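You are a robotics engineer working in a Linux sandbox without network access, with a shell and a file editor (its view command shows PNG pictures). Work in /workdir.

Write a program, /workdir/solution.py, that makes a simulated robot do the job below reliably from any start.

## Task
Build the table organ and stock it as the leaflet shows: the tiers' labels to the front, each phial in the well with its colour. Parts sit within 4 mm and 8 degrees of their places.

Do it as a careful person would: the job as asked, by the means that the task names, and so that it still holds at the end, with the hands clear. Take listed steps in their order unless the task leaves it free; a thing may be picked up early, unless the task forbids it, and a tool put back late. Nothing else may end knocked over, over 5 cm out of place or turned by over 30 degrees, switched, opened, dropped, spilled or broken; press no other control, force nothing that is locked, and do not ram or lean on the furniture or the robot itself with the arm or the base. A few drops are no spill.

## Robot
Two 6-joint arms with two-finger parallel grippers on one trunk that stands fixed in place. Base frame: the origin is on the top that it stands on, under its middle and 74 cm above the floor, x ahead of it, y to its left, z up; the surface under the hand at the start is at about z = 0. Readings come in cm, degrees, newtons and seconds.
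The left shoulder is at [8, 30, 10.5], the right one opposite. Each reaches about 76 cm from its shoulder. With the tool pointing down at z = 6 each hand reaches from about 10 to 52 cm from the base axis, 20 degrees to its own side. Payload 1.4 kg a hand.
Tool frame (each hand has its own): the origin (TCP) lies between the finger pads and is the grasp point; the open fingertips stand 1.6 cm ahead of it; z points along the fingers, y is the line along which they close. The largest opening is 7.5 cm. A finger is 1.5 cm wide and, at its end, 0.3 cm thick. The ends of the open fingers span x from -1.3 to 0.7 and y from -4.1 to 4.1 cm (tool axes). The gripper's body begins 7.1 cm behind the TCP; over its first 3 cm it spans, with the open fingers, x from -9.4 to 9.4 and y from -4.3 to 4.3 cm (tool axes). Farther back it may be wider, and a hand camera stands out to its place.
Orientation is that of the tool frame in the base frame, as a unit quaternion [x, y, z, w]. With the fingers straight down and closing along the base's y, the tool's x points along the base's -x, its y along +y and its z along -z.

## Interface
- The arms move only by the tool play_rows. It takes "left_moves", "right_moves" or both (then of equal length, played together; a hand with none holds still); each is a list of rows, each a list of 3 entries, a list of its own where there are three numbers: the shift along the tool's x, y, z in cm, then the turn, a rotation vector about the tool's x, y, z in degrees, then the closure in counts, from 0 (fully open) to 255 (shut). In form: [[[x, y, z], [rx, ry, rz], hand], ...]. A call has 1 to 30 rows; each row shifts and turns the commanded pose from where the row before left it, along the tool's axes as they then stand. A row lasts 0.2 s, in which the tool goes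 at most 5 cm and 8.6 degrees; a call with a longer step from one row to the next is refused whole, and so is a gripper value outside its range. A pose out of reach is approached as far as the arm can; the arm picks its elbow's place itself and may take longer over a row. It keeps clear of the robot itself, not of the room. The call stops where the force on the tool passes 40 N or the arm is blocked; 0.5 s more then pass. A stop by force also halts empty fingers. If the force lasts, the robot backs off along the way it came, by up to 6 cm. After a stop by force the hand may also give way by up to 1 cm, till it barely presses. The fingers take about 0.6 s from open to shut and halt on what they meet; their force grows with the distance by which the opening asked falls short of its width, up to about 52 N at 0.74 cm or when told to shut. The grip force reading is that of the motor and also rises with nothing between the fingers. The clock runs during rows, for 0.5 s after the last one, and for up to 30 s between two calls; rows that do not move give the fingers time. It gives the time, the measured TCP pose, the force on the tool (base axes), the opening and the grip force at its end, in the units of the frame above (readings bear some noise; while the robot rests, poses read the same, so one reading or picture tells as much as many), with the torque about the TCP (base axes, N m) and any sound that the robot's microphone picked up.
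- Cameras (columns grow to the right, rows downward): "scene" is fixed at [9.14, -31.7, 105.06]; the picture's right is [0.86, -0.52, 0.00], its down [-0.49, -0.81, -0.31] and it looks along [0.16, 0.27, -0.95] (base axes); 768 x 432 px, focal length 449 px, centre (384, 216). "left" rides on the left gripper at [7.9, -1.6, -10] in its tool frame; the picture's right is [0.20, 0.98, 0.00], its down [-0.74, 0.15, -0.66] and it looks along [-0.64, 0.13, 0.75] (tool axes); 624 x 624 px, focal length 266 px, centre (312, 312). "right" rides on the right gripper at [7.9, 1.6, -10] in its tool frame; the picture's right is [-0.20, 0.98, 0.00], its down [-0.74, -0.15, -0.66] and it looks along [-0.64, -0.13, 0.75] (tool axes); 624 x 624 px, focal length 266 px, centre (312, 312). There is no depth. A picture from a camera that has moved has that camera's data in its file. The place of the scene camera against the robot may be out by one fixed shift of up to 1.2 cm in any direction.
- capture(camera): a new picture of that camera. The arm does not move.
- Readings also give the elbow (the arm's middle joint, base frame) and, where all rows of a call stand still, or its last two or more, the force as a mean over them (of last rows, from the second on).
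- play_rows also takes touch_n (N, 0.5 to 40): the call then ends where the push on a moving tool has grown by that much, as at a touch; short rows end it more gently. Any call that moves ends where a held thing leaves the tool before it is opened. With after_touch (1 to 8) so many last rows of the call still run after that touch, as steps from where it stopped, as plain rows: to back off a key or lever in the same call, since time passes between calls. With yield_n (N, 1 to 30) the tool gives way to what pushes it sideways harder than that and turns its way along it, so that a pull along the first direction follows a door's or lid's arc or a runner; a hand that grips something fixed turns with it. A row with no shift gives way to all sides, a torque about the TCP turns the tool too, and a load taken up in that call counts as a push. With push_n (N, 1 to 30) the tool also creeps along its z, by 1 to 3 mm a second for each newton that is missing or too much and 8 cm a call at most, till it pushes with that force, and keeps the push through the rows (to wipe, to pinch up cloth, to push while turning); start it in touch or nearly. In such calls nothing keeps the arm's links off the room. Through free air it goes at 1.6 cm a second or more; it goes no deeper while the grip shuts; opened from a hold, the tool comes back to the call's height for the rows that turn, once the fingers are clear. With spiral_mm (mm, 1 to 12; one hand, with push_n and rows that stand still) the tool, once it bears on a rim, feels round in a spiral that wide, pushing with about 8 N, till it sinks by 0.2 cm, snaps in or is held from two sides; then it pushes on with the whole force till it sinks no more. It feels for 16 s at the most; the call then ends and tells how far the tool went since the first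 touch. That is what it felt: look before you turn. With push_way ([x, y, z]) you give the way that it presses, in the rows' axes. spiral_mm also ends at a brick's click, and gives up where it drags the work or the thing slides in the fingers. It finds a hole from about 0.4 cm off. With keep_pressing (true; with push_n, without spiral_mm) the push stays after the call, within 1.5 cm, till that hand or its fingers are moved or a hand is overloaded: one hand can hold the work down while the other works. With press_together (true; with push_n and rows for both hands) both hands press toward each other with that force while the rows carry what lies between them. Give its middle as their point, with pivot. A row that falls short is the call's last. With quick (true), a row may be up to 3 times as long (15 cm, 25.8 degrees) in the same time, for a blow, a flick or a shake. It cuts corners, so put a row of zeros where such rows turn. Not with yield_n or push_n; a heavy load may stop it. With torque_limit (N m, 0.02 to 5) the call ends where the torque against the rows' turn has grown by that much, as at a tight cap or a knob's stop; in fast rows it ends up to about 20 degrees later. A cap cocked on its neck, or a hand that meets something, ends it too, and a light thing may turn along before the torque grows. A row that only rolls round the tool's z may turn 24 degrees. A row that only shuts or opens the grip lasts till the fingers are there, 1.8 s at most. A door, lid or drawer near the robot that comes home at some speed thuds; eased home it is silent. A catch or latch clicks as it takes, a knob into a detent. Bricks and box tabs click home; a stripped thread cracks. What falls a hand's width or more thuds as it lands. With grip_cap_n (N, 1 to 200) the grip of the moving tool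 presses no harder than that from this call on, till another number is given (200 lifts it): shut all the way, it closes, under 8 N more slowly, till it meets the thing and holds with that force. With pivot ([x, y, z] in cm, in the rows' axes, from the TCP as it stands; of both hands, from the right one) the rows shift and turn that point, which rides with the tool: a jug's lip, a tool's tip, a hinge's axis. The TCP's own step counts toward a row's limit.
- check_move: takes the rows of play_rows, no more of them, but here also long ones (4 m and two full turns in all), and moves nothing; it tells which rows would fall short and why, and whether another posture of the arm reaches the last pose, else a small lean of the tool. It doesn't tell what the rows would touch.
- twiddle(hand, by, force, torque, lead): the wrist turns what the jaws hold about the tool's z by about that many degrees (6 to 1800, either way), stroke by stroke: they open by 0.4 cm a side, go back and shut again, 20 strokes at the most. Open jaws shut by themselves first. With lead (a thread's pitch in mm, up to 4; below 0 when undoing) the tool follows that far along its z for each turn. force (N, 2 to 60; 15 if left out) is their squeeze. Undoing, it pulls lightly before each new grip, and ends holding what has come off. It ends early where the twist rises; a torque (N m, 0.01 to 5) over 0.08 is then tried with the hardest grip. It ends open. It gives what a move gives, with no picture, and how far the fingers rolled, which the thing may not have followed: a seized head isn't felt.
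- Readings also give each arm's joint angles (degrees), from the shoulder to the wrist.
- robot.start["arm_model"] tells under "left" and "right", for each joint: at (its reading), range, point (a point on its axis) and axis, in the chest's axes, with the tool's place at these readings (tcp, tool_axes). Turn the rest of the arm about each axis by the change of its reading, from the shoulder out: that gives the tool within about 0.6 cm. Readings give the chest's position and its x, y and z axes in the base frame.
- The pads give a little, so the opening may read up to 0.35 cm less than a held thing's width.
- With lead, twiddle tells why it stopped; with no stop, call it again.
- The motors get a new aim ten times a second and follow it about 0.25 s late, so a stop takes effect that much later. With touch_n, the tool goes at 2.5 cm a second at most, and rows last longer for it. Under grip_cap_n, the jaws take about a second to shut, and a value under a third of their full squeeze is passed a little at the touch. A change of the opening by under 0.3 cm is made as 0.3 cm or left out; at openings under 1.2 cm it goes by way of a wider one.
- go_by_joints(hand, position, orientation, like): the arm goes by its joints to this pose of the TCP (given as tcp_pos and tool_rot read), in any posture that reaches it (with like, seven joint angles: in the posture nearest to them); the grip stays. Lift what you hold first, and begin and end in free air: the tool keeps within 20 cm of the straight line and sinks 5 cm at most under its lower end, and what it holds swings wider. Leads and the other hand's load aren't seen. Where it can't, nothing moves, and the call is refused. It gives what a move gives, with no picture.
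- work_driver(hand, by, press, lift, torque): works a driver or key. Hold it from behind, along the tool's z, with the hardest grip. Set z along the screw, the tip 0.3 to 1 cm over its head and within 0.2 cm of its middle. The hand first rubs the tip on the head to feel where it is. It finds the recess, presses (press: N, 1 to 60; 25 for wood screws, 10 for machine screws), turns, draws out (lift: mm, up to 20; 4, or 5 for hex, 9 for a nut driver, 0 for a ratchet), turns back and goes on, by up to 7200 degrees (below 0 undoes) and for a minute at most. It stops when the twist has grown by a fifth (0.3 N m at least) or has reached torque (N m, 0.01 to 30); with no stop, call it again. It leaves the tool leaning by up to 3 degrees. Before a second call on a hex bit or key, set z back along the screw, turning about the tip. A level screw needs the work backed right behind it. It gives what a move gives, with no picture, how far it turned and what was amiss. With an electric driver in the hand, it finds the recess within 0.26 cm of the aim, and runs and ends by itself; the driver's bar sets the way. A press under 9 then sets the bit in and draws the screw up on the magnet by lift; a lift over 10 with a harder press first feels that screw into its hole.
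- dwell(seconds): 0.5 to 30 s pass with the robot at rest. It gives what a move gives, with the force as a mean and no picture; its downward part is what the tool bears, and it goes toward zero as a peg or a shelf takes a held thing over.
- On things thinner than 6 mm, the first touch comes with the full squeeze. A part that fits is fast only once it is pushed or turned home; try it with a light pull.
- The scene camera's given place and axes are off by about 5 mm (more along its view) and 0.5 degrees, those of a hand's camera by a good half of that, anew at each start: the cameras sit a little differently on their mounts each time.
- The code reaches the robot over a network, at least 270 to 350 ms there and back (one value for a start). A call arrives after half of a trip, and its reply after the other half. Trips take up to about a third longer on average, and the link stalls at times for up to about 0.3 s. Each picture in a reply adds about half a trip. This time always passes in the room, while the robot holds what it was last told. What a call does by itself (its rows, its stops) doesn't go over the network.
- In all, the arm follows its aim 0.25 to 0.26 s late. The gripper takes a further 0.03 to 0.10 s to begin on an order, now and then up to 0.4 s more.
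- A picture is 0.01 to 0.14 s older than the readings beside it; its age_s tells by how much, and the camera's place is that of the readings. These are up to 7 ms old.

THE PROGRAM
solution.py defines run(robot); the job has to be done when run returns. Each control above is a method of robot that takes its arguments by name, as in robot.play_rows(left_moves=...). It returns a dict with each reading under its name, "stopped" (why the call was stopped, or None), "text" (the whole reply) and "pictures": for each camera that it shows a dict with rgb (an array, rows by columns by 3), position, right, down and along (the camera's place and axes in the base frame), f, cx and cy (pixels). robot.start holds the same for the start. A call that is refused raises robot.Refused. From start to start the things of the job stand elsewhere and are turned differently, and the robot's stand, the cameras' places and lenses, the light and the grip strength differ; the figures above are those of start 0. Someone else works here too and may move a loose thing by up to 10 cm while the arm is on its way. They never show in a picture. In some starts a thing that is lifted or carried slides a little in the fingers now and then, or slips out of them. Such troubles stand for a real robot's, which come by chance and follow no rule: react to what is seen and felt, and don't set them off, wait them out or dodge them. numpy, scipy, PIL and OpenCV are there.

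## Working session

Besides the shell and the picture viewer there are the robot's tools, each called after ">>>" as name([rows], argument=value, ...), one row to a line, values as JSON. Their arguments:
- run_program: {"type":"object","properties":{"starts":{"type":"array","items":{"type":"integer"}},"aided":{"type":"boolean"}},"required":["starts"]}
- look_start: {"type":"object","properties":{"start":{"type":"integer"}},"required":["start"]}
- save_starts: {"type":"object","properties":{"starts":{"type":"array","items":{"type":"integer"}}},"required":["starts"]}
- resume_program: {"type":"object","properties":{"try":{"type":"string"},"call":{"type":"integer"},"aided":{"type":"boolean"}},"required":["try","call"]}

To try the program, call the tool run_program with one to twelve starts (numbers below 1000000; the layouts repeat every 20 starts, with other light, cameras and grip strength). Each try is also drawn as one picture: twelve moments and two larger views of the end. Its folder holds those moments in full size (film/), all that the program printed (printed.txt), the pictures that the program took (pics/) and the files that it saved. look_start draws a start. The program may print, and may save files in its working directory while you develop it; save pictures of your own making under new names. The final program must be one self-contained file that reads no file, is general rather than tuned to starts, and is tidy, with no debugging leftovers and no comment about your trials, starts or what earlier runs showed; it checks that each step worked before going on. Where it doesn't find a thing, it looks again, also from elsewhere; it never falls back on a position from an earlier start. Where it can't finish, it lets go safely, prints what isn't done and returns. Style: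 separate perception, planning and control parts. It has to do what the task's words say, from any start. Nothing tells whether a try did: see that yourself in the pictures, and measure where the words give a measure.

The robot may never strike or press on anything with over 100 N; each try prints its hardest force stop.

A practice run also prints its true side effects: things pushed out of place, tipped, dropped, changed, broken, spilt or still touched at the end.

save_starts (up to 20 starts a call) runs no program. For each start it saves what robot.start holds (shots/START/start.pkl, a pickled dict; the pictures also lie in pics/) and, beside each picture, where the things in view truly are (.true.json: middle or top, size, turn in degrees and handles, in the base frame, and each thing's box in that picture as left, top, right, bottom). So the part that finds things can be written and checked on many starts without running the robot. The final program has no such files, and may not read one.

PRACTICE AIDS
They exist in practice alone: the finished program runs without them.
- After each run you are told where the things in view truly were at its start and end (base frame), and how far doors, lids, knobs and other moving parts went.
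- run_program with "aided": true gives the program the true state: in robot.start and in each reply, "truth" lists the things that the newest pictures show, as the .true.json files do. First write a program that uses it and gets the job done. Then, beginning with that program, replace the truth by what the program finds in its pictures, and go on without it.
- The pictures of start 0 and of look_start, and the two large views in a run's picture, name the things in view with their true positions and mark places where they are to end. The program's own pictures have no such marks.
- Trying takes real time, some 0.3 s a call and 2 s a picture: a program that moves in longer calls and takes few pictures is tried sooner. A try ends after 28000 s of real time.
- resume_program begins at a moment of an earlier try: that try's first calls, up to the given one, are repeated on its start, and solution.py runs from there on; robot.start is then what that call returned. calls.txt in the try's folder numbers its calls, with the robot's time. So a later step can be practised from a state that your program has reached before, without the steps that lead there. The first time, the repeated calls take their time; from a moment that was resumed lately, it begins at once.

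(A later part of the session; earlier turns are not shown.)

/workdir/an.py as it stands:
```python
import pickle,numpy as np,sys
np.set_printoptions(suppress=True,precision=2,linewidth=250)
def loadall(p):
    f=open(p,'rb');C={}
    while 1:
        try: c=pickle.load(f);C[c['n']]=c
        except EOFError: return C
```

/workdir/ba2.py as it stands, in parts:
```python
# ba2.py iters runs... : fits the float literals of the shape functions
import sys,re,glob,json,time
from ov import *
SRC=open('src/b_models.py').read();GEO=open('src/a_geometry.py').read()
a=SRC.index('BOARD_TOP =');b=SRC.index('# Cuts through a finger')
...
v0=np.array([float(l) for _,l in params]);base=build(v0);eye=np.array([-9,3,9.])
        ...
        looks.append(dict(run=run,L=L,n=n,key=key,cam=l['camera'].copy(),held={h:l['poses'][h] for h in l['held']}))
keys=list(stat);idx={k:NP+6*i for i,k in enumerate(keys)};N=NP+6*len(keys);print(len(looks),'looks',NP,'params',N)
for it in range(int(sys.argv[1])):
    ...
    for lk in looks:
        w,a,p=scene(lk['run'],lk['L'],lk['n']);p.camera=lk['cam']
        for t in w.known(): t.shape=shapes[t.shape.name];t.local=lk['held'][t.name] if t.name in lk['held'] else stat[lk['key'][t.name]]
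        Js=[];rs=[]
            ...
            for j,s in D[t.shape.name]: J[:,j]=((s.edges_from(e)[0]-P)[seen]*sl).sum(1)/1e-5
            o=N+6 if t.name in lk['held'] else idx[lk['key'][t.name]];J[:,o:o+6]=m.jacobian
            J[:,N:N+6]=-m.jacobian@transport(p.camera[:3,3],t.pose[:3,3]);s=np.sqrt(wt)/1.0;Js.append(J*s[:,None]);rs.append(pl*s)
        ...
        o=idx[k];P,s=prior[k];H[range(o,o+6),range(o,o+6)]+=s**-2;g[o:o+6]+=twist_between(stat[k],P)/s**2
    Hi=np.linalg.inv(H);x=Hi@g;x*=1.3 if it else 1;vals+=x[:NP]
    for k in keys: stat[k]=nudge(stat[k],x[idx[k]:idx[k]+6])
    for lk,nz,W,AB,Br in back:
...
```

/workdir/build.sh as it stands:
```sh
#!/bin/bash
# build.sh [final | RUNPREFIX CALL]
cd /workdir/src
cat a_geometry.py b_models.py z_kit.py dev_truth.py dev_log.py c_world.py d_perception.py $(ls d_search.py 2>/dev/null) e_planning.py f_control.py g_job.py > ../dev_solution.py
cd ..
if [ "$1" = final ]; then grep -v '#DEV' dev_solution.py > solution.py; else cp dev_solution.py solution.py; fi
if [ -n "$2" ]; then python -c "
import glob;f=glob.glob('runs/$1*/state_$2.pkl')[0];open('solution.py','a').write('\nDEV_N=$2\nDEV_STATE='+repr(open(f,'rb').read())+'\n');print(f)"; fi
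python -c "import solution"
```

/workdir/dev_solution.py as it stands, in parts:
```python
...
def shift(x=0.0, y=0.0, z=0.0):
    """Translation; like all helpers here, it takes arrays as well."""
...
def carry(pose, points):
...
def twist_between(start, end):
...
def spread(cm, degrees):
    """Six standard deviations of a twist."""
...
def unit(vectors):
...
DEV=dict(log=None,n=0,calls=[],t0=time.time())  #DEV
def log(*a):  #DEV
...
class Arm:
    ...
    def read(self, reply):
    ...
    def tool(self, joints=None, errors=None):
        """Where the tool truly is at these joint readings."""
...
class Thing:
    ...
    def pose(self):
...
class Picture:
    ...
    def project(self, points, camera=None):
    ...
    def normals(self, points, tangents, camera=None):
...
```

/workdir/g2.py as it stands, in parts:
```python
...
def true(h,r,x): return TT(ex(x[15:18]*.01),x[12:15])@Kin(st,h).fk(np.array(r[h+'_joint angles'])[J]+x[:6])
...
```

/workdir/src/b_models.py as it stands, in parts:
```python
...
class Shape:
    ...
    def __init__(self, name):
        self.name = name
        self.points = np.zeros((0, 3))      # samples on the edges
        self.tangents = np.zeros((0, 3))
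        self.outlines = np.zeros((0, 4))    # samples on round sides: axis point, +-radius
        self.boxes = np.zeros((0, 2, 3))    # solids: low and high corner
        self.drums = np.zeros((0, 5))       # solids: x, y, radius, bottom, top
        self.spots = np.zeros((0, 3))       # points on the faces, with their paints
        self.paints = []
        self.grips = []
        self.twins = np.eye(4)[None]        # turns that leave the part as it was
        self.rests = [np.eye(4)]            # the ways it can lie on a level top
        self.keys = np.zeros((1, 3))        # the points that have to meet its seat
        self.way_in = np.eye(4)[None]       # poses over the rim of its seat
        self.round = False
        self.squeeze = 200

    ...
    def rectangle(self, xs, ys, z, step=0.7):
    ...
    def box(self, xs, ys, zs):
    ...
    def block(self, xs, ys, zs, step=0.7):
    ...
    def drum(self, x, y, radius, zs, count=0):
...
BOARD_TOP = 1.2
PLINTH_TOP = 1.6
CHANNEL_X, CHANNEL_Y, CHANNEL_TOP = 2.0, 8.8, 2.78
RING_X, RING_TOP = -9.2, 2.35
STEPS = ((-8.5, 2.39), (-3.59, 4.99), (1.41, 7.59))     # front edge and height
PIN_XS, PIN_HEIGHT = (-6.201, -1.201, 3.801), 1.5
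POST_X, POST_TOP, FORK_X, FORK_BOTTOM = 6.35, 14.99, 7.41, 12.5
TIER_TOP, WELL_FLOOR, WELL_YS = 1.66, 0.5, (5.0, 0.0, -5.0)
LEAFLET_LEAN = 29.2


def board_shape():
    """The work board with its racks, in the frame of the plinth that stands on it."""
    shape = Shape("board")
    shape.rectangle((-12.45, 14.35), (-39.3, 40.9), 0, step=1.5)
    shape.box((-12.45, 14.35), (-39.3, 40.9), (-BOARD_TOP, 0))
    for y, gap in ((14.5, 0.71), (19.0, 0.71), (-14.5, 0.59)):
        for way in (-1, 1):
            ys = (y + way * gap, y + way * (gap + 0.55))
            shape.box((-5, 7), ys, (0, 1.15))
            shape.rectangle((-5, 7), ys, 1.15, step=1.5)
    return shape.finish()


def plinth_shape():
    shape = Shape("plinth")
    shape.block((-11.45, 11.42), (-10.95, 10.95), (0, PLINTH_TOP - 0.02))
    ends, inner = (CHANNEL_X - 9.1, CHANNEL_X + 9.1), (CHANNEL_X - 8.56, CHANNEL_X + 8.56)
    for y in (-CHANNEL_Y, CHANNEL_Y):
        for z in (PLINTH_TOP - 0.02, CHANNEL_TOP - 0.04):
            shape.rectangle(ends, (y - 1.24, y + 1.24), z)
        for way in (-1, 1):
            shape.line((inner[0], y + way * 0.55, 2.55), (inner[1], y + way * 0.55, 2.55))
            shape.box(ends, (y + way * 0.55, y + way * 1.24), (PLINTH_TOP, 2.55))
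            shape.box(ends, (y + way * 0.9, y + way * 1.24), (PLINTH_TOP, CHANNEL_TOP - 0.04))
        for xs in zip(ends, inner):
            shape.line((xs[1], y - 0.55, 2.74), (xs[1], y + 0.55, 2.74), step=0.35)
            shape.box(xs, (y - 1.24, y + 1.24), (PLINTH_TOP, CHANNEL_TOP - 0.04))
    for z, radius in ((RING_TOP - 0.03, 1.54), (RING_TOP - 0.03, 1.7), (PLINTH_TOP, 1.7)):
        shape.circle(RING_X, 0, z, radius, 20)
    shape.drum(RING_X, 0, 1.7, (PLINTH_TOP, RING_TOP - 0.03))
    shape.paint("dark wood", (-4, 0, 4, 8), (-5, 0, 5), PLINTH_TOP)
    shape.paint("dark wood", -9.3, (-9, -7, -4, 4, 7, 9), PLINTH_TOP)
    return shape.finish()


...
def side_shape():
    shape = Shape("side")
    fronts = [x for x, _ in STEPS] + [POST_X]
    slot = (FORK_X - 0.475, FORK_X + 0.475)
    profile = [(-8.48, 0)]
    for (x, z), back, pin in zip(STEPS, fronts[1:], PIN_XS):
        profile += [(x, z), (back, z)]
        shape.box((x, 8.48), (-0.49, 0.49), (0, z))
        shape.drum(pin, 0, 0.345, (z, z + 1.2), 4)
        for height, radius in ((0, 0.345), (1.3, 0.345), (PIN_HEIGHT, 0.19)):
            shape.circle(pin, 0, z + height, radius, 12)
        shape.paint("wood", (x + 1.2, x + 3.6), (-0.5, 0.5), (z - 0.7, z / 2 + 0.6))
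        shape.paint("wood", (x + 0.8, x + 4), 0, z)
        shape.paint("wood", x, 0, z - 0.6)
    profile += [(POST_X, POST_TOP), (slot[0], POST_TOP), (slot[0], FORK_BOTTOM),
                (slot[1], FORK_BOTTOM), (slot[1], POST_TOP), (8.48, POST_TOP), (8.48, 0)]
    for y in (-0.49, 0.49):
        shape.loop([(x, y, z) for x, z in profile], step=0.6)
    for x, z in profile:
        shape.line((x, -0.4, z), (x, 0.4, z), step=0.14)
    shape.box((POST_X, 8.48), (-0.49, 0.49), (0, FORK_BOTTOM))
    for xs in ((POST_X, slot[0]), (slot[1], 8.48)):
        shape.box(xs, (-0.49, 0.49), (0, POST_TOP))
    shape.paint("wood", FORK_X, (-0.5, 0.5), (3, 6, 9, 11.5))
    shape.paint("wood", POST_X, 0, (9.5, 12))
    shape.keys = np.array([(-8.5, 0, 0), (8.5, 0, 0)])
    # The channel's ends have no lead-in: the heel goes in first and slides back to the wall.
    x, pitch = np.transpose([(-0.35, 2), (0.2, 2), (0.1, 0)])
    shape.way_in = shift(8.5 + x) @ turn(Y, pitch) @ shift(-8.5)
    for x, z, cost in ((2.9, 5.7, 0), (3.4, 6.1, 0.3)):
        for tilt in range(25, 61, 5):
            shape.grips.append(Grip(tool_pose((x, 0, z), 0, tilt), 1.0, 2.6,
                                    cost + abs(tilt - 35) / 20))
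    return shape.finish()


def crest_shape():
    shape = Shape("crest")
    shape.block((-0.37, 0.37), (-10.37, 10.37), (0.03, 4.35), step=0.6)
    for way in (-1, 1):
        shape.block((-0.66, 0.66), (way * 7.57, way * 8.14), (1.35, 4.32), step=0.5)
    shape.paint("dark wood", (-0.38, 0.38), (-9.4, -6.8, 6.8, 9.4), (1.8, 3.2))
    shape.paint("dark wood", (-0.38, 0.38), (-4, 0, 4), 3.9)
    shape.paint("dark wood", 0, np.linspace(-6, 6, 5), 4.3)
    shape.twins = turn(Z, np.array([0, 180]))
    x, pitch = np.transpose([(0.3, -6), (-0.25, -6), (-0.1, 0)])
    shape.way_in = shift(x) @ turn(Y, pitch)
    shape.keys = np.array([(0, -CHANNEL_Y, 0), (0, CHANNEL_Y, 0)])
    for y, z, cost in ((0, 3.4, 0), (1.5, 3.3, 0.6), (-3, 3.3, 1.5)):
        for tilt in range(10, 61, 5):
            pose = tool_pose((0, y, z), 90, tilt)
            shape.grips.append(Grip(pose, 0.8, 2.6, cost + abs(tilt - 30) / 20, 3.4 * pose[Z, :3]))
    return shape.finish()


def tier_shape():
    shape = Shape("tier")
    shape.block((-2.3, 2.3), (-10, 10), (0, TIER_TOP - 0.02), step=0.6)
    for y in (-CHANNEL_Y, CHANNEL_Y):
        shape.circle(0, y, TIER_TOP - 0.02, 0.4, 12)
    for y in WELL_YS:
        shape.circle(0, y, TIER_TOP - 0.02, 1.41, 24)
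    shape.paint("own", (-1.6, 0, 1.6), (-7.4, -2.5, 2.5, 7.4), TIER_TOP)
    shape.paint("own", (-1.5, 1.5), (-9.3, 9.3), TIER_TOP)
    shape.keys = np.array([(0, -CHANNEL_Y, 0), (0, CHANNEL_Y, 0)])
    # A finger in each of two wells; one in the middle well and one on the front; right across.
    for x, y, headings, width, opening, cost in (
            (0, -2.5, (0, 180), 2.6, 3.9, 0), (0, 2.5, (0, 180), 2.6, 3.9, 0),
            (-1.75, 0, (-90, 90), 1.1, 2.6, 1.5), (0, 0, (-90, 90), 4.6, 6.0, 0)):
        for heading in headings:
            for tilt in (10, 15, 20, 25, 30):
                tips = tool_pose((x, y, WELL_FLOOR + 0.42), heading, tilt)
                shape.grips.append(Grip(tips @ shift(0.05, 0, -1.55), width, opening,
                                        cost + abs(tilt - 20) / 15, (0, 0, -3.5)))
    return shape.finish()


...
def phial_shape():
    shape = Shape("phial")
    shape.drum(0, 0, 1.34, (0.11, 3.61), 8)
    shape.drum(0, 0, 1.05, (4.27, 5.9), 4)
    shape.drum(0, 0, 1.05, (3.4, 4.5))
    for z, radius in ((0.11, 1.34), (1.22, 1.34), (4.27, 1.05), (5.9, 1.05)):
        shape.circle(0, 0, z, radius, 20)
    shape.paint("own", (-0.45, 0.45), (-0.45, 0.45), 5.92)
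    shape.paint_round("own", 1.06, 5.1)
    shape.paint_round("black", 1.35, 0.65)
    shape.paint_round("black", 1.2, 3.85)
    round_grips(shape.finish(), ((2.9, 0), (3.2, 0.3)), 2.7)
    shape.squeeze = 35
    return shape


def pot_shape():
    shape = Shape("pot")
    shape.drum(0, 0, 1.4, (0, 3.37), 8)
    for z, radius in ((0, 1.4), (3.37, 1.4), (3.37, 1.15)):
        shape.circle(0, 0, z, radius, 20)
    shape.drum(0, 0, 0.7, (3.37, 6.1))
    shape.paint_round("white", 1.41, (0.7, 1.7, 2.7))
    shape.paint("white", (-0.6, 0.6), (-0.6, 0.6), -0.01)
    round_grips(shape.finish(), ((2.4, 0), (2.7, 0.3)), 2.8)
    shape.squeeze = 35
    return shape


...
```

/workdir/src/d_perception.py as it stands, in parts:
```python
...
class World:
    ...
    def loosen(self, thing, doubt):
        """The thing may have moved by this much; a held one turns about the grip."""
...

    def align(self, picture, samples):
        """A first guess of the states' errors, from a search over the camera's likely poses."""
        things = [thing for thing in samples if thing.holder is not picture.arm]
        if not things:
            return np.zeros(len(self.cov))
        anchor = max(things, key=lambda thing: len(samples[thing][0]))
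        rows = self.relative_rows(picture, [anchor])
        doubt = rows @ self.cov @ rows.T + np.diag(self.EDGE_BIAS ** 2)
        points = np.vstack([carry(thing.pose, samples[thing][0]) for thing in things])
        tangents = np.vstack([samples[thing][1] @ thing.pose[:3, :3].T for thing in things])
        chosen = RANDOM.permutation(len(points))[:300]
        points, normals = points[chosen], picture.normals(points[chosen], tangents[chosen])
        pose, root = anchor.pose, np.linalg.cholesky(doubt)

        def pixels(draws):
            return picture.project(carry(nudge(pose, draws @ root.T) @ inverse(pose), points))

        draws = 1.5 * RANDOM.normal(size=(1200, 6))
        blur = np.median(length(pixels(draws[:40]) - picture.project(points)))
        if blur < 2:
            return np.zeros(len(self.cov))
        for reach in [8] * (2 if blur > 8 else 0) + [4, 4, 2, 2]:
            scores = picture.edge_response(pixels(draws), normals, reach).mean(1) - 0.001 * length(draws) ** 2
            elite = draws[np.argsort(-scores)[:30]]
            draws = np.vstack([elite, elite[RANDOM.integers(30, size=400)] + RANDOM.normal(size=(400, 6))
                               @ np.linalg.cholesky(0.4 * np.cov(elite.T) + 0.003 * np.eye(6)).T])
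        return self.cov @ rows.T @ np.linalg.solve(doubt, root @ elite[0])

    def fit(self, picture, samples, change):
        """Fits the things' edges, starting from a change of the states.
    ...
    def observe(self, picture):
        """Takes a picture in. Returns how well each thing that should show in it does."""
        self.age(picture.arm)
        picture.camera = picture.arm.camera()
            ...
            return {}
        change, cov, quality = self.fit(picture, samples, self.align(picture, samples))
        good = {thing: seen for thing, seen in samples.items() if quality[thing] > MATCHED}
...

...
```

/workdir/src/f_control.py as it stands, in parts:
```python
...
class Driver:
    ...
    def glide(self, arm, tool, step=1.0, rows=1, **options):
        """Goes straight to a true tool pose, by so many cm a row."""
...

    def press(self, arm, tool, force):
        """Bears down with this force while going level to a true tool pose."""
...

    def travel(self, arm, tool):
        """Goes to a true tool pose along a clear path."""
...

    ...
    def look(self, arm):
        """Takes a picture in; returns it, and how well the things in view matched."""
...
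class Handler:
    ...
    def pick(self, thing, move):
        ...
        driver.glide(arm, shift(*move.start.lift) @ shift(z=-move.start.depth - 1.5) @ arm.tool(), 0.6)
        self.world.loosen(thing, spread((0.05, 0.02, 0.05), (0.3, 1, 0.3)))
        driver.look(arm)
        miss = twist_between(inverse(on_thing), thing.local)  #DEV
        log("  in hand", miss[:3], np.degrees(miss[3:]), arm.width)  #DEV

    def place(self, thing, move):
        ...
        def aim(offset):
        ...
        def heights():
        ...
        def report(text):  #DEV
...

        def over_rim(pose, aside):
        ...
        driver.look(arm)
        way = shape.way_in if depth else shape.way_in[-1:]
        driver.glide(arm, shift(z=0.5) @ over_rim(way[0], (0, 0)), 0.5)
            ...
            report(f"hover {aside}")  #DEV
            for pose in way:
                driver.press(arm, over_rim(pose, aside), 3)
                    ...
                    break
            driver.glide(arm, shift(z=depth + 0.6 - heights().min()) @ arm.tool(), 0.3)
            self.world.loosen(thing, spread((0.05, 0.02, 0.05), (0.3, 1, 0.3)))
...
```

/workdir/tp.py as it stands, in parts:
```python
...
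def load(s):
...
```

```bash
cd /workdir; cat runs/010_start0/pics/006_right.json | cut -c1-600; echo; cat runs/010_start0/pics/020_left.json | cut -c1-600; echo; python - <<'E'
import json,pickle
S={}
for c in('scene','left','right'):
    for t in json.load(open(f'shots/0/pics/000_{c}.true.json'))['things']: S[t['name']]=(t['size'],t['foot_top_z'])
for k,v in S.items():
    if 'phial' not in k or 'red' in k: print(k,v)
for s in range(0,20,3):
    p=pickle.load(open(f'shots/{s}/start.pkl','rb'))['pictures'];print(s,[(p[k]['f'],p[k]['cx'],p[k]['cy']) for k in('left','right')])
from an import *
C=loadall('runs/010_start0/calls.pkl');print([t for t in list(C.values())[-1]['reply']['truth'] if t['name'].split()[-1] in('plinth','leaflet') or 'parts' in t['name']])
E
```

```text
{"position": [19.3, -28.23, 29.61], "right": [0.1968, 0.9794, 0.0466], "down": [0.4719, -0.1362, 0.8711], "along": [0.8594, -0.1495, -0.4889], "f": 266.4, "cx": 312.0, "cy": 312.0, "age_s": 0.114}

{"position": [19.63, 20.72, 29.68], "right": [-0.1897, 0.9802, -0.0552], "down": [0.4697, 0.14, 0.8717], "along": [0.8623, 0.1395, -0.4869], "f": 266.4, "cx": 312.0, "cy": 312.0, "age_s": 0.133}

stepped organ side ([1.0, 17.0, 15.0], [1.2, 16.2])
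organ crest board ([20.8, 1.4, 4.4], [1.2, 5.6])
base note tier ([20.0, 4.6, 1.7], [1.2, 2.9])
red capped phial ([2.7, 2.7, 6.0], [1.2, 7.2])
heart note tier ([20.0, 4.6, 1.7], [1.2, 2.9])
head note tier ([20.0, 4.6, 1.7], [1.2, 2.9])
china blotter pot ([2.8, 2.8, 6.1], [1.2, 7.3])
0 [(266.4, 312.0, 312.0), (266.4, 312.0, 312.0)]
3 [(266.4, 312.0, 312.0), (266.4, 312.0, 312.0)]
6 [(266.4, 312.0, 312.0), (266.4, 312.0, 312.0)]
9 [(266.4, 312.0, 312.0), (266.4, 312.0, 312.0)]
12 [(266.4, 312.0, 312.0), (266.4, 312.0, 312.0)]
15 [(266.4, 312.0, 312.0), (266.4, 312.0, 312.0)]
18 [(266.4, 312.0, 312.0), (266.4, 312.0, 312.0)]
[]
```

```bash
cd /workdir; python - <<'E'
s=open('ba2.py').read()
s=s.replace("N=NP+6*len(keys);","N=NP+6*len(keys);lens={}\nfor lk in looks: lk['lens']=(lk['run'].split('start')[-1],lk['L'][lk['n']]['arm']);lens.setdefault(lk['lens'],[0,np.zeros(4)])\nfor v in lens.values(): v[0]=N;N+=4\nLS=np.array([.01,.01,2,2])*float(os.environ.get('LENS',1))\n")
s=s.replace("import sys,re,","import os,sys,re,")
s=s.replace("p.camera=lk['cam']\n","""p.camera=lk['cam'];lo,lv=lens[lk['lens']];p.focal*=1+lv[0];p.centre=p.centre+lv[2:];pin=p.project
        def proj(P,camera=None): u=pin(P,camera)-p.centre;return p.centre+u*(1+lv[1]*np.minimum((u**2).sum(-1,keepdims=True)/266**2,4))
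        p.project=proj
""")
s=s.replace("            o=N+6 if","""            WP=carry(t.pose,P[seen]);u=p.project(WP)-p.centre;nn=p.normals(WP,T[seen]@t.pose[:3,:3].T);un=(u*nn).sum(1);J[:,lo:lo+4]=np.c_[un,un*(u**2).sum(1)/266**2,nn]
            o=N+6 if""")
s=s.replace("    Hi=np.linalg.inv(H);x=Hi@g;x*=1.3 if it else 1;vals+=x[:NP]\n","""    for o,v in lens.values(): H[range(o,o+4),range(o,o+4)]+=LS**-2;g[o:o+4]-=v/LS**2
    for j,(i,lit) in enumerate(params):
        if lit in os.environ.get('FIX','').split(): H[j,j]+=1e7;g[j]+=(v0[j]-vals[j])*1e7
    Hi=np.linalg.inv(H);x=Hi@g;x*=1.3 if it else 1;vals+=x[:NP]
    for o,v in lens.values(): v+=x[o:o+4]
""")
s+="print({k:v[1]*[100,100,1,1] for k,v in lens.items()})\n"
open('ba2.py','w').write(s)
E
time python ba2.py 7 007 008 009 010
```

```text
99 looks 80 params 556
0 0.070 {'board': 0.683, 'plinth': 0.716, 'side': 0.68, 'crest': 0.706, 'tier': 0.715, 'phial': 0.742, 'pot': 0.724}
1 0.032 {'board': 0.689, 'plinth': 0.707, 'side': 0.663, 'crest': 0.68, 'tier': 0.72, 'phial': 0.718, 'pot': 0.711}
2 0.024 {'board': 0.671, 'plinth': 0.684, 'side': 0.647, 'crest': 0.641, 'tier': 0.712, 'phial': 0.693, 'pot': 0.681}
3 0.014 {'board': 0.671, 'plinth': 0.686, 'side': 0.658, 'crest': 0.643, 'tier': 0.711, 'phial': 0.695, 'pot': 0.682}
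4 0.011 {'board': 0.671, 'plinth': 0.686, 'side': 0.66, 'crest': 0.643, 'tier': 0.712, 'phial': 0.694, 'pot': 0.682}
5 0.006 {'board': 0.671, 'plinth': 0.687, 'side': 0.662, 'crest': 0.644, 'tier': 0.712, 'phial': 0.694, 'pot': 0.682}
6 0.008 {'board': 0.672, 'plinth': 0.687, 'side': 0.664, 'crest': 0.644, 'tier': 0.712, 'phial': 0.695, 'pot': 0.682}

BOARD_TOP = 1.2
PL: 1.6>1.501±0.02  2.0>2.008±0.01  8.8>8.803  2.78>2.761±0.04  9.2>9.190±0.01  2.35>2.360±0.04  8.5>8.490  2.39>2.341  3.59>3.578  4.99>4.903  1.41>1.444  7.59>7.514  6.201>6.206  1.201>1.157  3.801>3.835  1.5>1.411  6.35>6.359  14.99>14.883  7.41>7.431  12.5>12.453±0.01  1.66>1.649±0.04  5.0>5.008  0.0>0.004  
def board_shape: 12.45>12.495  14.35>14.248  39.3>39.302±0.04  40.9>40.892±0.01  14.5>14.499  0.71>0.738  19.0>18.999  0.59>0.622  0.55>0.508  1.15>1.124  
def plinth_shape: 11.45>11.465±0.01  11.42>11.345±0.01  10.95>10.952  0.02>-0.026±0.02  9.1>9.110  8.56>8.540  0.04>0.059±0.04  1.24>1.242  0.55>0.536  2.55>2.515  2.74>2.660  0.03>0.020±0.04  1.54>1.544  1.7>1.715  
def leaflet_shape: 21.1>21.100±0.05  30.15>30.150±0.05  
def side_shape: 0.475>0.455  8.48>8.483  0.49>0.483  0.345>0.346  1.2>1.200±0.05  1.3>1.256  0.19>0.199  0.4>0.400±0.05  
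def crest_shape: 0.37>0.363  10.37>10.341  0.03>0.026±0.01  4.35>4.291  0.66>0.672  7.57>7.565  8.14>8.146  1.35>1.365  4.32>4.301  
def tier_shape: 2.3>2.300  0.02>0.031±0.04  0.4>0.384  1.41>1.388  
def phial_shape: 1.34>1.347  0.11>0.052  3.61>3.610±0.05  1.05>1.053  4.27>4.215  5.9>5.838  1.22>1.180  
def pot_shape: 1.4>1.370  3.37>3.329  1.15>1.129  
007_start0 plinth [33.5  -9.01  1.2 ] [0.   0.   0.02] | 007_start0 right side [ 35.54 -17.82   2.8 ] [-0.02  0.    0.29] | 008_start0 plinth [33.49 -9.02  1.2 ] [-0.    0.01  0.01] | 008_start0 right side [ 35.54 -17.86   2.79] [ 0.   -0.02 -0.01] | 008_start0 left side [35.54 -0.18  2.8 ] [-0.   -0.   -0.04] | 009_start0 plinth [33.49 -9.02  1.2 ] [-0.    0.01  0.  ] | 009_start0 right side [ 35.54 -17.84   2.79] [-0.03 -0.02  0.16] | 009_start0 left side [35.52 -0.24  2.8 ] [ 0.01  0.   -0.13] | 010_start0 plinth [33.49 -9.01  1.2 ] [0.   0.   0.01] | 010_start0 right side [ 35.52 -17.84   2.8 ] [-0.01  0.    0.17] | {('0', 'right'): array([ 0.02, -0.02,  0.19, -0.47]), ('0', 'left'): array([ 0.01, -0.02,  0.31,  0.08])}
real	0m53.047s
user	1m28.986s
sys	0m0.519s
```

```bash
cd /workdir; python - <<'E'
s=open('src/b_models.py').read()
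def rep(a,b,n=1):
    global s
    assert s.count(a)>=1,a
    s=s.replace(a,b)
rep("STEPS = ((-8.5, 2.39), (-3.59, 4.99), (1.41, 7.59))","STEPS = ((-8.49, 2.4), (-3.58, 4.97), (1.44, 7.58))")
rep("PIN_XS, PIN_HEIGHT = (-6.201, -1.201, 3.801), 1.5","PIN_XS, PIN_HEIGHT = (-6.2, -1.16, 3.83), 1.41")
rep("6.35, 14.99, 7.41, 12.5","6.36, 14.95, 7.43, 12.52")
rep("TIER_TOP, WELL_FLOOR, WELL_YS = 1.66,","TIER_TOP, WELL_FLOOR, WELL_YS = 1.68,")
rep("PLINTH_TOP = 1.6","PLINTH_TOP = 1.59")
rep("2.0, 8.8, 2.78","2.0, 8.8, 2.76")
rep("-9.2, 2.35","-9.19, 2.39")
rep("LEAFLET_LEAN = 29.2","LEAFLET_LEAN = 29.2\nFOOT = 0.06     # a part's rounded bottom edge shows this far up")
rep("shape.rectangle((-12.45, 14.35), (-39.3, 40.9), 0, step=1.5)\n    shape.box((-12.45, 14.35), (-39.3, 40.9)","shape.rectangle((-12.49, 14.25), (-39.3, 40.9), FOOT, step=1.5)\n    shape.box((-12.49, 14.25), (-39.3, 40.9)")
rep("((14.5, 0.71), (19.0, 0.71), (-14.5, 0.59))","((14.5, 0.74), (19.0, 0.74), (-14.5, 0.62))")
rep("(gap + 0.55)","(gap + 0.51)");rep("1.15))\n            shape.rectangle((-5, 7), ys, 1.15","1.18))\n            shape.rectangle((-5, 7), ys, 1.18")
rep("shape.block((-11.45, 11.42), (-10.95, 10.95), (0, PLINTH_TOP - 0.02))","shape.block((-11.45, 11.35), (-10.95, 10.95), (FOOT, PLINTH_TOP))")
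rep("(PLINTH_TOP - 0.02, CHANNEL_TOP - 0.04)","(PLINTH_TOP, CHANNEL_TOP)");rep("CHANNEL_TOP - 0.04","CHANNEL_TOP")
rep("8.56","8.54");rep("way * 0.55","way * 0.54");rep("2.55)","2.58)");rep("(xs[1], y - 0.55, 2.74), (xs[1], y + 0.55, 2.74)","(xs[1], y - 0.54, 2.72), (xs[1], y + 0.54, 2.72)")
rep("RING_TOP - 0.03","RING_TOP");rep("1.7), (PLINTH_TOP, 1.7))","1.71), (PLINTH_TOP, 1.71))");rep("shape.drum(RING_X, 0, 1.7,","shape.drum(RING_X, 0, 1.71,")
rep("0.475","0.455");rep("0.49","0.483");rep("profile = [(-8.48, 0)]","profile = [(-8.48, FOOT)]");rep("(8.48, POST_TOP), (8.48, 0)]","(8.48, POST_TOP), (8.48, FOOT)]")
rep("(1.3, 0.345), (PIN_HEIGHT, 0.19)","(1.26, 0.345), (PIN_HEIGHT, 0.2)")
rep("shape.block((-0.37, 0.37), (-10.37, 10.37), (0.03, 4.35)","shape.block((-0.363, 0.363), (-10.34, 10.34), (0.08, 4.35)")
rep("shape.block((-0.66, 0.66), (way * 7.57, way * 8.14), (1.35, 4.32)","shape.block((-0.67, 0.67), (way * 7.57, way * 8.14), (1.42, 4.36)")
rep("(0, TIER_TOP - 0.02)","(FOOT, TIER_TOP)");rep("TIER_TOP - 0.02, 0.4,","TIER_TOP, 0.385,");rep("TIER_TOP - 0.02, 1.41","TIER_TOP, 1.39")
rep("((0.11, 1.34), (1.22, 1.34), (4.27, 1.05), (5.9, 1.05))","((0.11, 1.345), (1.24, 1.345), (4.28, 1.05), (5.9, 1.05))");rep("shape.drum(0, 0, 1.34,","shape.drum(0, 0, 1.345,");rep("(4.27, 5.9)","(4.28, 5.9)")
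rep("shape.drum(0, 0, 1.4, (0, 3.37), 8)","shape.drum(0, 0, 1.37, (0, 3.39), 8)");rep("((0, 1.4), (3.37, 1.4), (3.37, 1.15))","((FOOT, 1.37), (3.39, 1.37), (3.39, 1.13))");rep("(3.37, 6.1)","(3.39, 6.1)")
rep("self.way_in = np.eye(4)[None]       # poses","self.way_in = shift(z=[0, -0.5])     # poses")
rep("""    x, pitch = np.transpose([(-0.35, 2), (0.2, 2), (0.1, 0)])
    shape.way_in = shift(8.5 + x) @""","""    x, z, pitch = np.transpose([(-0.35, 0, 3), (-0.35, -0.5, 3), (0.2, -0.5, 3), (0.2, -0.5, 0)])
    shape.way_in = shift(8.5 + x, 0, z) @""")
rep("""    x, pitch = np.transpose([(0.3, -6), (-0.25, -6), (-0.1, 0)])
    shape.way_in = shift(x) @""","""    x, z, pitch = np.transpose([(0.3, 0, -6), (0.3, -0.1, -6), (-0.25, -0.3, -6), (-0.1, -0.6, 0)])
    shape.way_in = shift(x, 0, z) @""")
open('src/b_models.py','w').write(s)

s=open('src/d_perception.py').read()
rep('''    def align(self, picture, samples):
        """A first guess of the states' errors, from a search over the camera's likely poses."""
        things = [thing for thing in samples if thing.holder is not picture.arm]
        if not things:''','''    def align(self, picture, samples, held):
        """A first guess of the states' errors, from a search over the likely poses of what
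        the camera's hand holds, or of all the rest."""
        things = [thing for thing in samples if (thing.holder is picture.arm) == held]
        if not things:''')
rep("change, cov, quality = self.fit(picture, samples, self.align(picture, samples))","""guess = self.align(picture, samples, False) + self.align(picture, samples, True)
        change, cov, quality = self.fit(picture, samples, guess)""")
open('src/d_perception.py','w').write(s)

s=open('src/f_control.py').read()
a=s.index("    def press(");b=s.index("    def travel(")
s=s[:a]+'''    def feel(self, arm, tool):
        """Creeps toward a true tool pose, with a few light pushes where something is in the way."""
        way = unit(twist_between(arm.tool(), tool)[:3])
        for _ in range(3):
            stopped = self.glide(arm, tool, 0.1, touch_n=8)
            if not stopped and twist_between(arm.tool(), tool)[:3] @ way < 0.08:
                return
            log("    push", bool(stopped), twist_between(arm.tool(), tool)[:3], arm.force)  #DEV

'''+s[b:]
a=s.index("            for pose in way:");b=s.index("            driver.glide(arm, shift(z=depth + 0.6")
s=s[:a]+'''            for pose in way[1:]:
                driver.feel(arm, over_rim(pose, aside))
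                report("entry")  #DEV
            self.world.loosen(thing, spread((0.05, 0.02, 0.05), (0.3, 2, 0.3)))
            driver.look(arm)
            report("entered")  #DEV
            if heights().min() < depth - 0.25 or depth == 0:
                driver.feel(arm, aim(shift(z=-0.15)))
                self.world.loosen(thing, spread((0.05, 0.02, 0.05), (0.3, 2, 0.3)))
                driver.look(arm)
                report("down")  #DEV
                if heights().max() < max(depth / 2, 0.3):
                    break
'''+s[b:]
rep("shape.way_in if depth else shape.way_in[-1:]","shape.way_in if depth else np.eye(4)[None]")
rep("""            self.world.loosen(thing, spread((0.05, 0.02, 0.05), (0.3, 1, 0.3)))
        else:""","        else:")
rep("""        self.world.loosen(thing, spread((0.05, 0.02, 0.05), (0.3, 1, 0.3)))
        driver.look(arm)
        report("seated")  #DEV
""","")
open('src/f_control.py','w').write(s)
E
./build.sh; python ba2.py 4 007 008 009 010 | tail -10
```

```text
PL: 1.59>1.587  2.0>2.002±0.01  8.8>8.803  2.76>2.764  9.19>9.189±0.01  2.39>2.410±0.02  8.49>8.487  2.4>2.399  3.58>3.576  4.97>4.962  1.44>1.444  7.58>7.574  6.2>6.205  1.16>1.156  3.83>3.835  1.41>1.411  6.36>6.359  14.95>14.941±0.01  7.43>7.434  12.52>12.512±0.01  1.68>1.679±0.01  5.0>5.009  0.0>0.002  0.06>0.067±0.01  
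def board_shape: 12.49>12.497  14.25>14.237  39.3>39.306±0.04  40.9>40.890±0.01  14.5>14.499  0.74>0.739  19.0>18.999  0.62>0.622  0.51>0.508  1.18>1.183±0.01  
def plinth_shape: 11.45>11.454±0.01  11.35>11.339±0.01  10.95>10.953  9.1>9.108  8.54>8.542  1.24>1.241  0.54>0.535  2.58>2.577  2.72>2.721±0.01  1.54>1.540  1.71>1.712  
def leaflet_shape: 21.1>21.100±0.05  30.15>30.150±0.05  
def side_shape: 0.455>0.454  8.48>8.483  0.483>0.483  0.345>0.346  1.2>1.200±0.05  1.26>1.255  0.2>0.199  0.4>0.400±0.05  
def crest_shape: 0.363>0.361  10.34>10.332  0.08>0.072±0.02  4.35>4.355±0.01  0.67>0.670  7.57>7.569  8.14>8.141  1.42>1.432±0.01  4.36>4.364±0.01  
def tier_shape: 2.3>2.300  0.385>0.384  1.39>1.388  
def phial_shape: 1.345>1.347  0.11>0.112±0.01  3.61>3.610±0.05  1.05>1.053  4.28>4.274  5.9>5.898  1.24>1.240±0.01  
def pot_shape: 1.37>1.370  3.39>3.391±0.01  1.13>1.129  
007_start0 plinth [33.5  -9.01  1.2 ] [0.   0.   0.02] | 007_start0 right side [ 35.54 -17.82   2.8 ] [-0.02  0.    0.29] | 008_start0 plinth [33.5  -9.02  1.2 ] [-0.01  0.01  0.01] | 008_start0 right side [ 35.54 -17.86   2.79] [-0.   -0.03 -0.01] | 008_start0 left side [35.54 -0.18  2.8 ] [-0.   -0.   -0.04] | 009_start0 plinth [33.5  -9.01  1.2 ] [-0.01  0.01  0.01] | 009_start0 right side [ 35.53 -17.84   2.79] [-0.02 -0.03  0.17] | 009_start0 left side [35.52 -0.24  2.8 ] [ 0.    0.   -0.14] | 010_start0 plinth [33.5  -9.01  1.2 ] [0.   0.   0.01] | 010_start0 right side [ 35.52 -17.84   2.8 ] [-0.01  0.    0.16] | {('0', 'right'): array([ 0.03, -0.02,  0.18, -0.3 ]), ('0', 'left'): array([ 0.02, -0.02,  0.32,  0.08])}
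```

>>> run_program(starts=[0], aided=true)

```text
start 0: the program ran to its end; ended at 857 s after 550 calls; force stops 0; side effects: none; picture: runs/011_start0/film.png
truly, at the start (base frame, cm): stepped organ side middle [34.5, 5.5, 8.7], turned -90.0 degrees; stepped organ side middle [34.5, 10.0, 8.7], turned -90.0 degrees; organ crest board middle [34.5, -23.5, 3.4], turned 0.0 degrees; base note tier middle [34.5, -37.3, 2.1], turned -180.0 degrees; brown capped phial middle [31.2, 22.0, 4.2], turned -90.0 degrees; blue capped phial middle [37.4, 28.0, 4.2], turned -90.0 degrees; red capped phial middle [24.8, 17.9, 4.2], turned -90.0 degrees; heart note tier middle [34.5, -45.1, 2.1], turned -180.0 degrees; pink capped phial middle [35.7, 16.6, 4.2], turned -45.0 degrees; purple capped phial middle [24.5, 29.3, 4.2], turned 31.0 degrees; white capped phial middle [31.2, 16.0, 4.2], turned -90.0 degrees; head note tier middle [34.5, -29.5, 2.1], turned -180.0 degrees; yellow capped phial middle [37.4, 22.0, 4.2], turned -90.0 degrees; orange capped phial middle [25.0, 22.0, 4.2], turned -90.0 degrees; green capped phial middle [31.2, 28.0, 4.2], turned -90.0 degrees; china blotter pot middle [46.3, 20.1, 4.3], turned 162.0 degrees
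truly, at the end (base frame, cm): stepped organ side middle [35.6, -17.8, 10.3], turned -90.0 degrees; stepped organ side middle [35.6, -0.2, 10.3], turned -90.0 degrees; organ crest board middle [43.0, -9.2, 17.5], turned 90.0 degrees; base note tier middle [29.4, -9.0, 6.1], turned -90.0 degrees; brown capped phial middle [29.5, -4.0, 8.7], turned -160.0 degrees; blue capped phial middle [29.5, -8.9, 8.7], turned -150.0 degrees; red capped phial middle [29.5, -13.9, 8.7], turned -140.0 degrees; heart note tier middle [34.4, -8.9, 8.7], turned -90.0 degrees; pink capped phial middle [34.4, -3.9, 11.3], turned -101.0 degrees; purple capped phial middle [34.5, -8.9, 11.3], turned -29.0 degrees; white capped phial middle [34.5, -13.9, 11.3], turned -101.0 degrees; head note tier middle [39.4, -9.0, 11.3], turned -90.0 degrees; yellow capped phial middle [39.5, -3.9, 13.9], turned -150.0 degrees; orange capped phial middle [39.5, -9.0, 13.9], turned -180.0 degrees; green capped phial middle [39.5, -13.9, 13.9], turned -139.0 degrees; china blotter pot middle [24.4, -9.0, 5.9], turned 150.0 degrees
```

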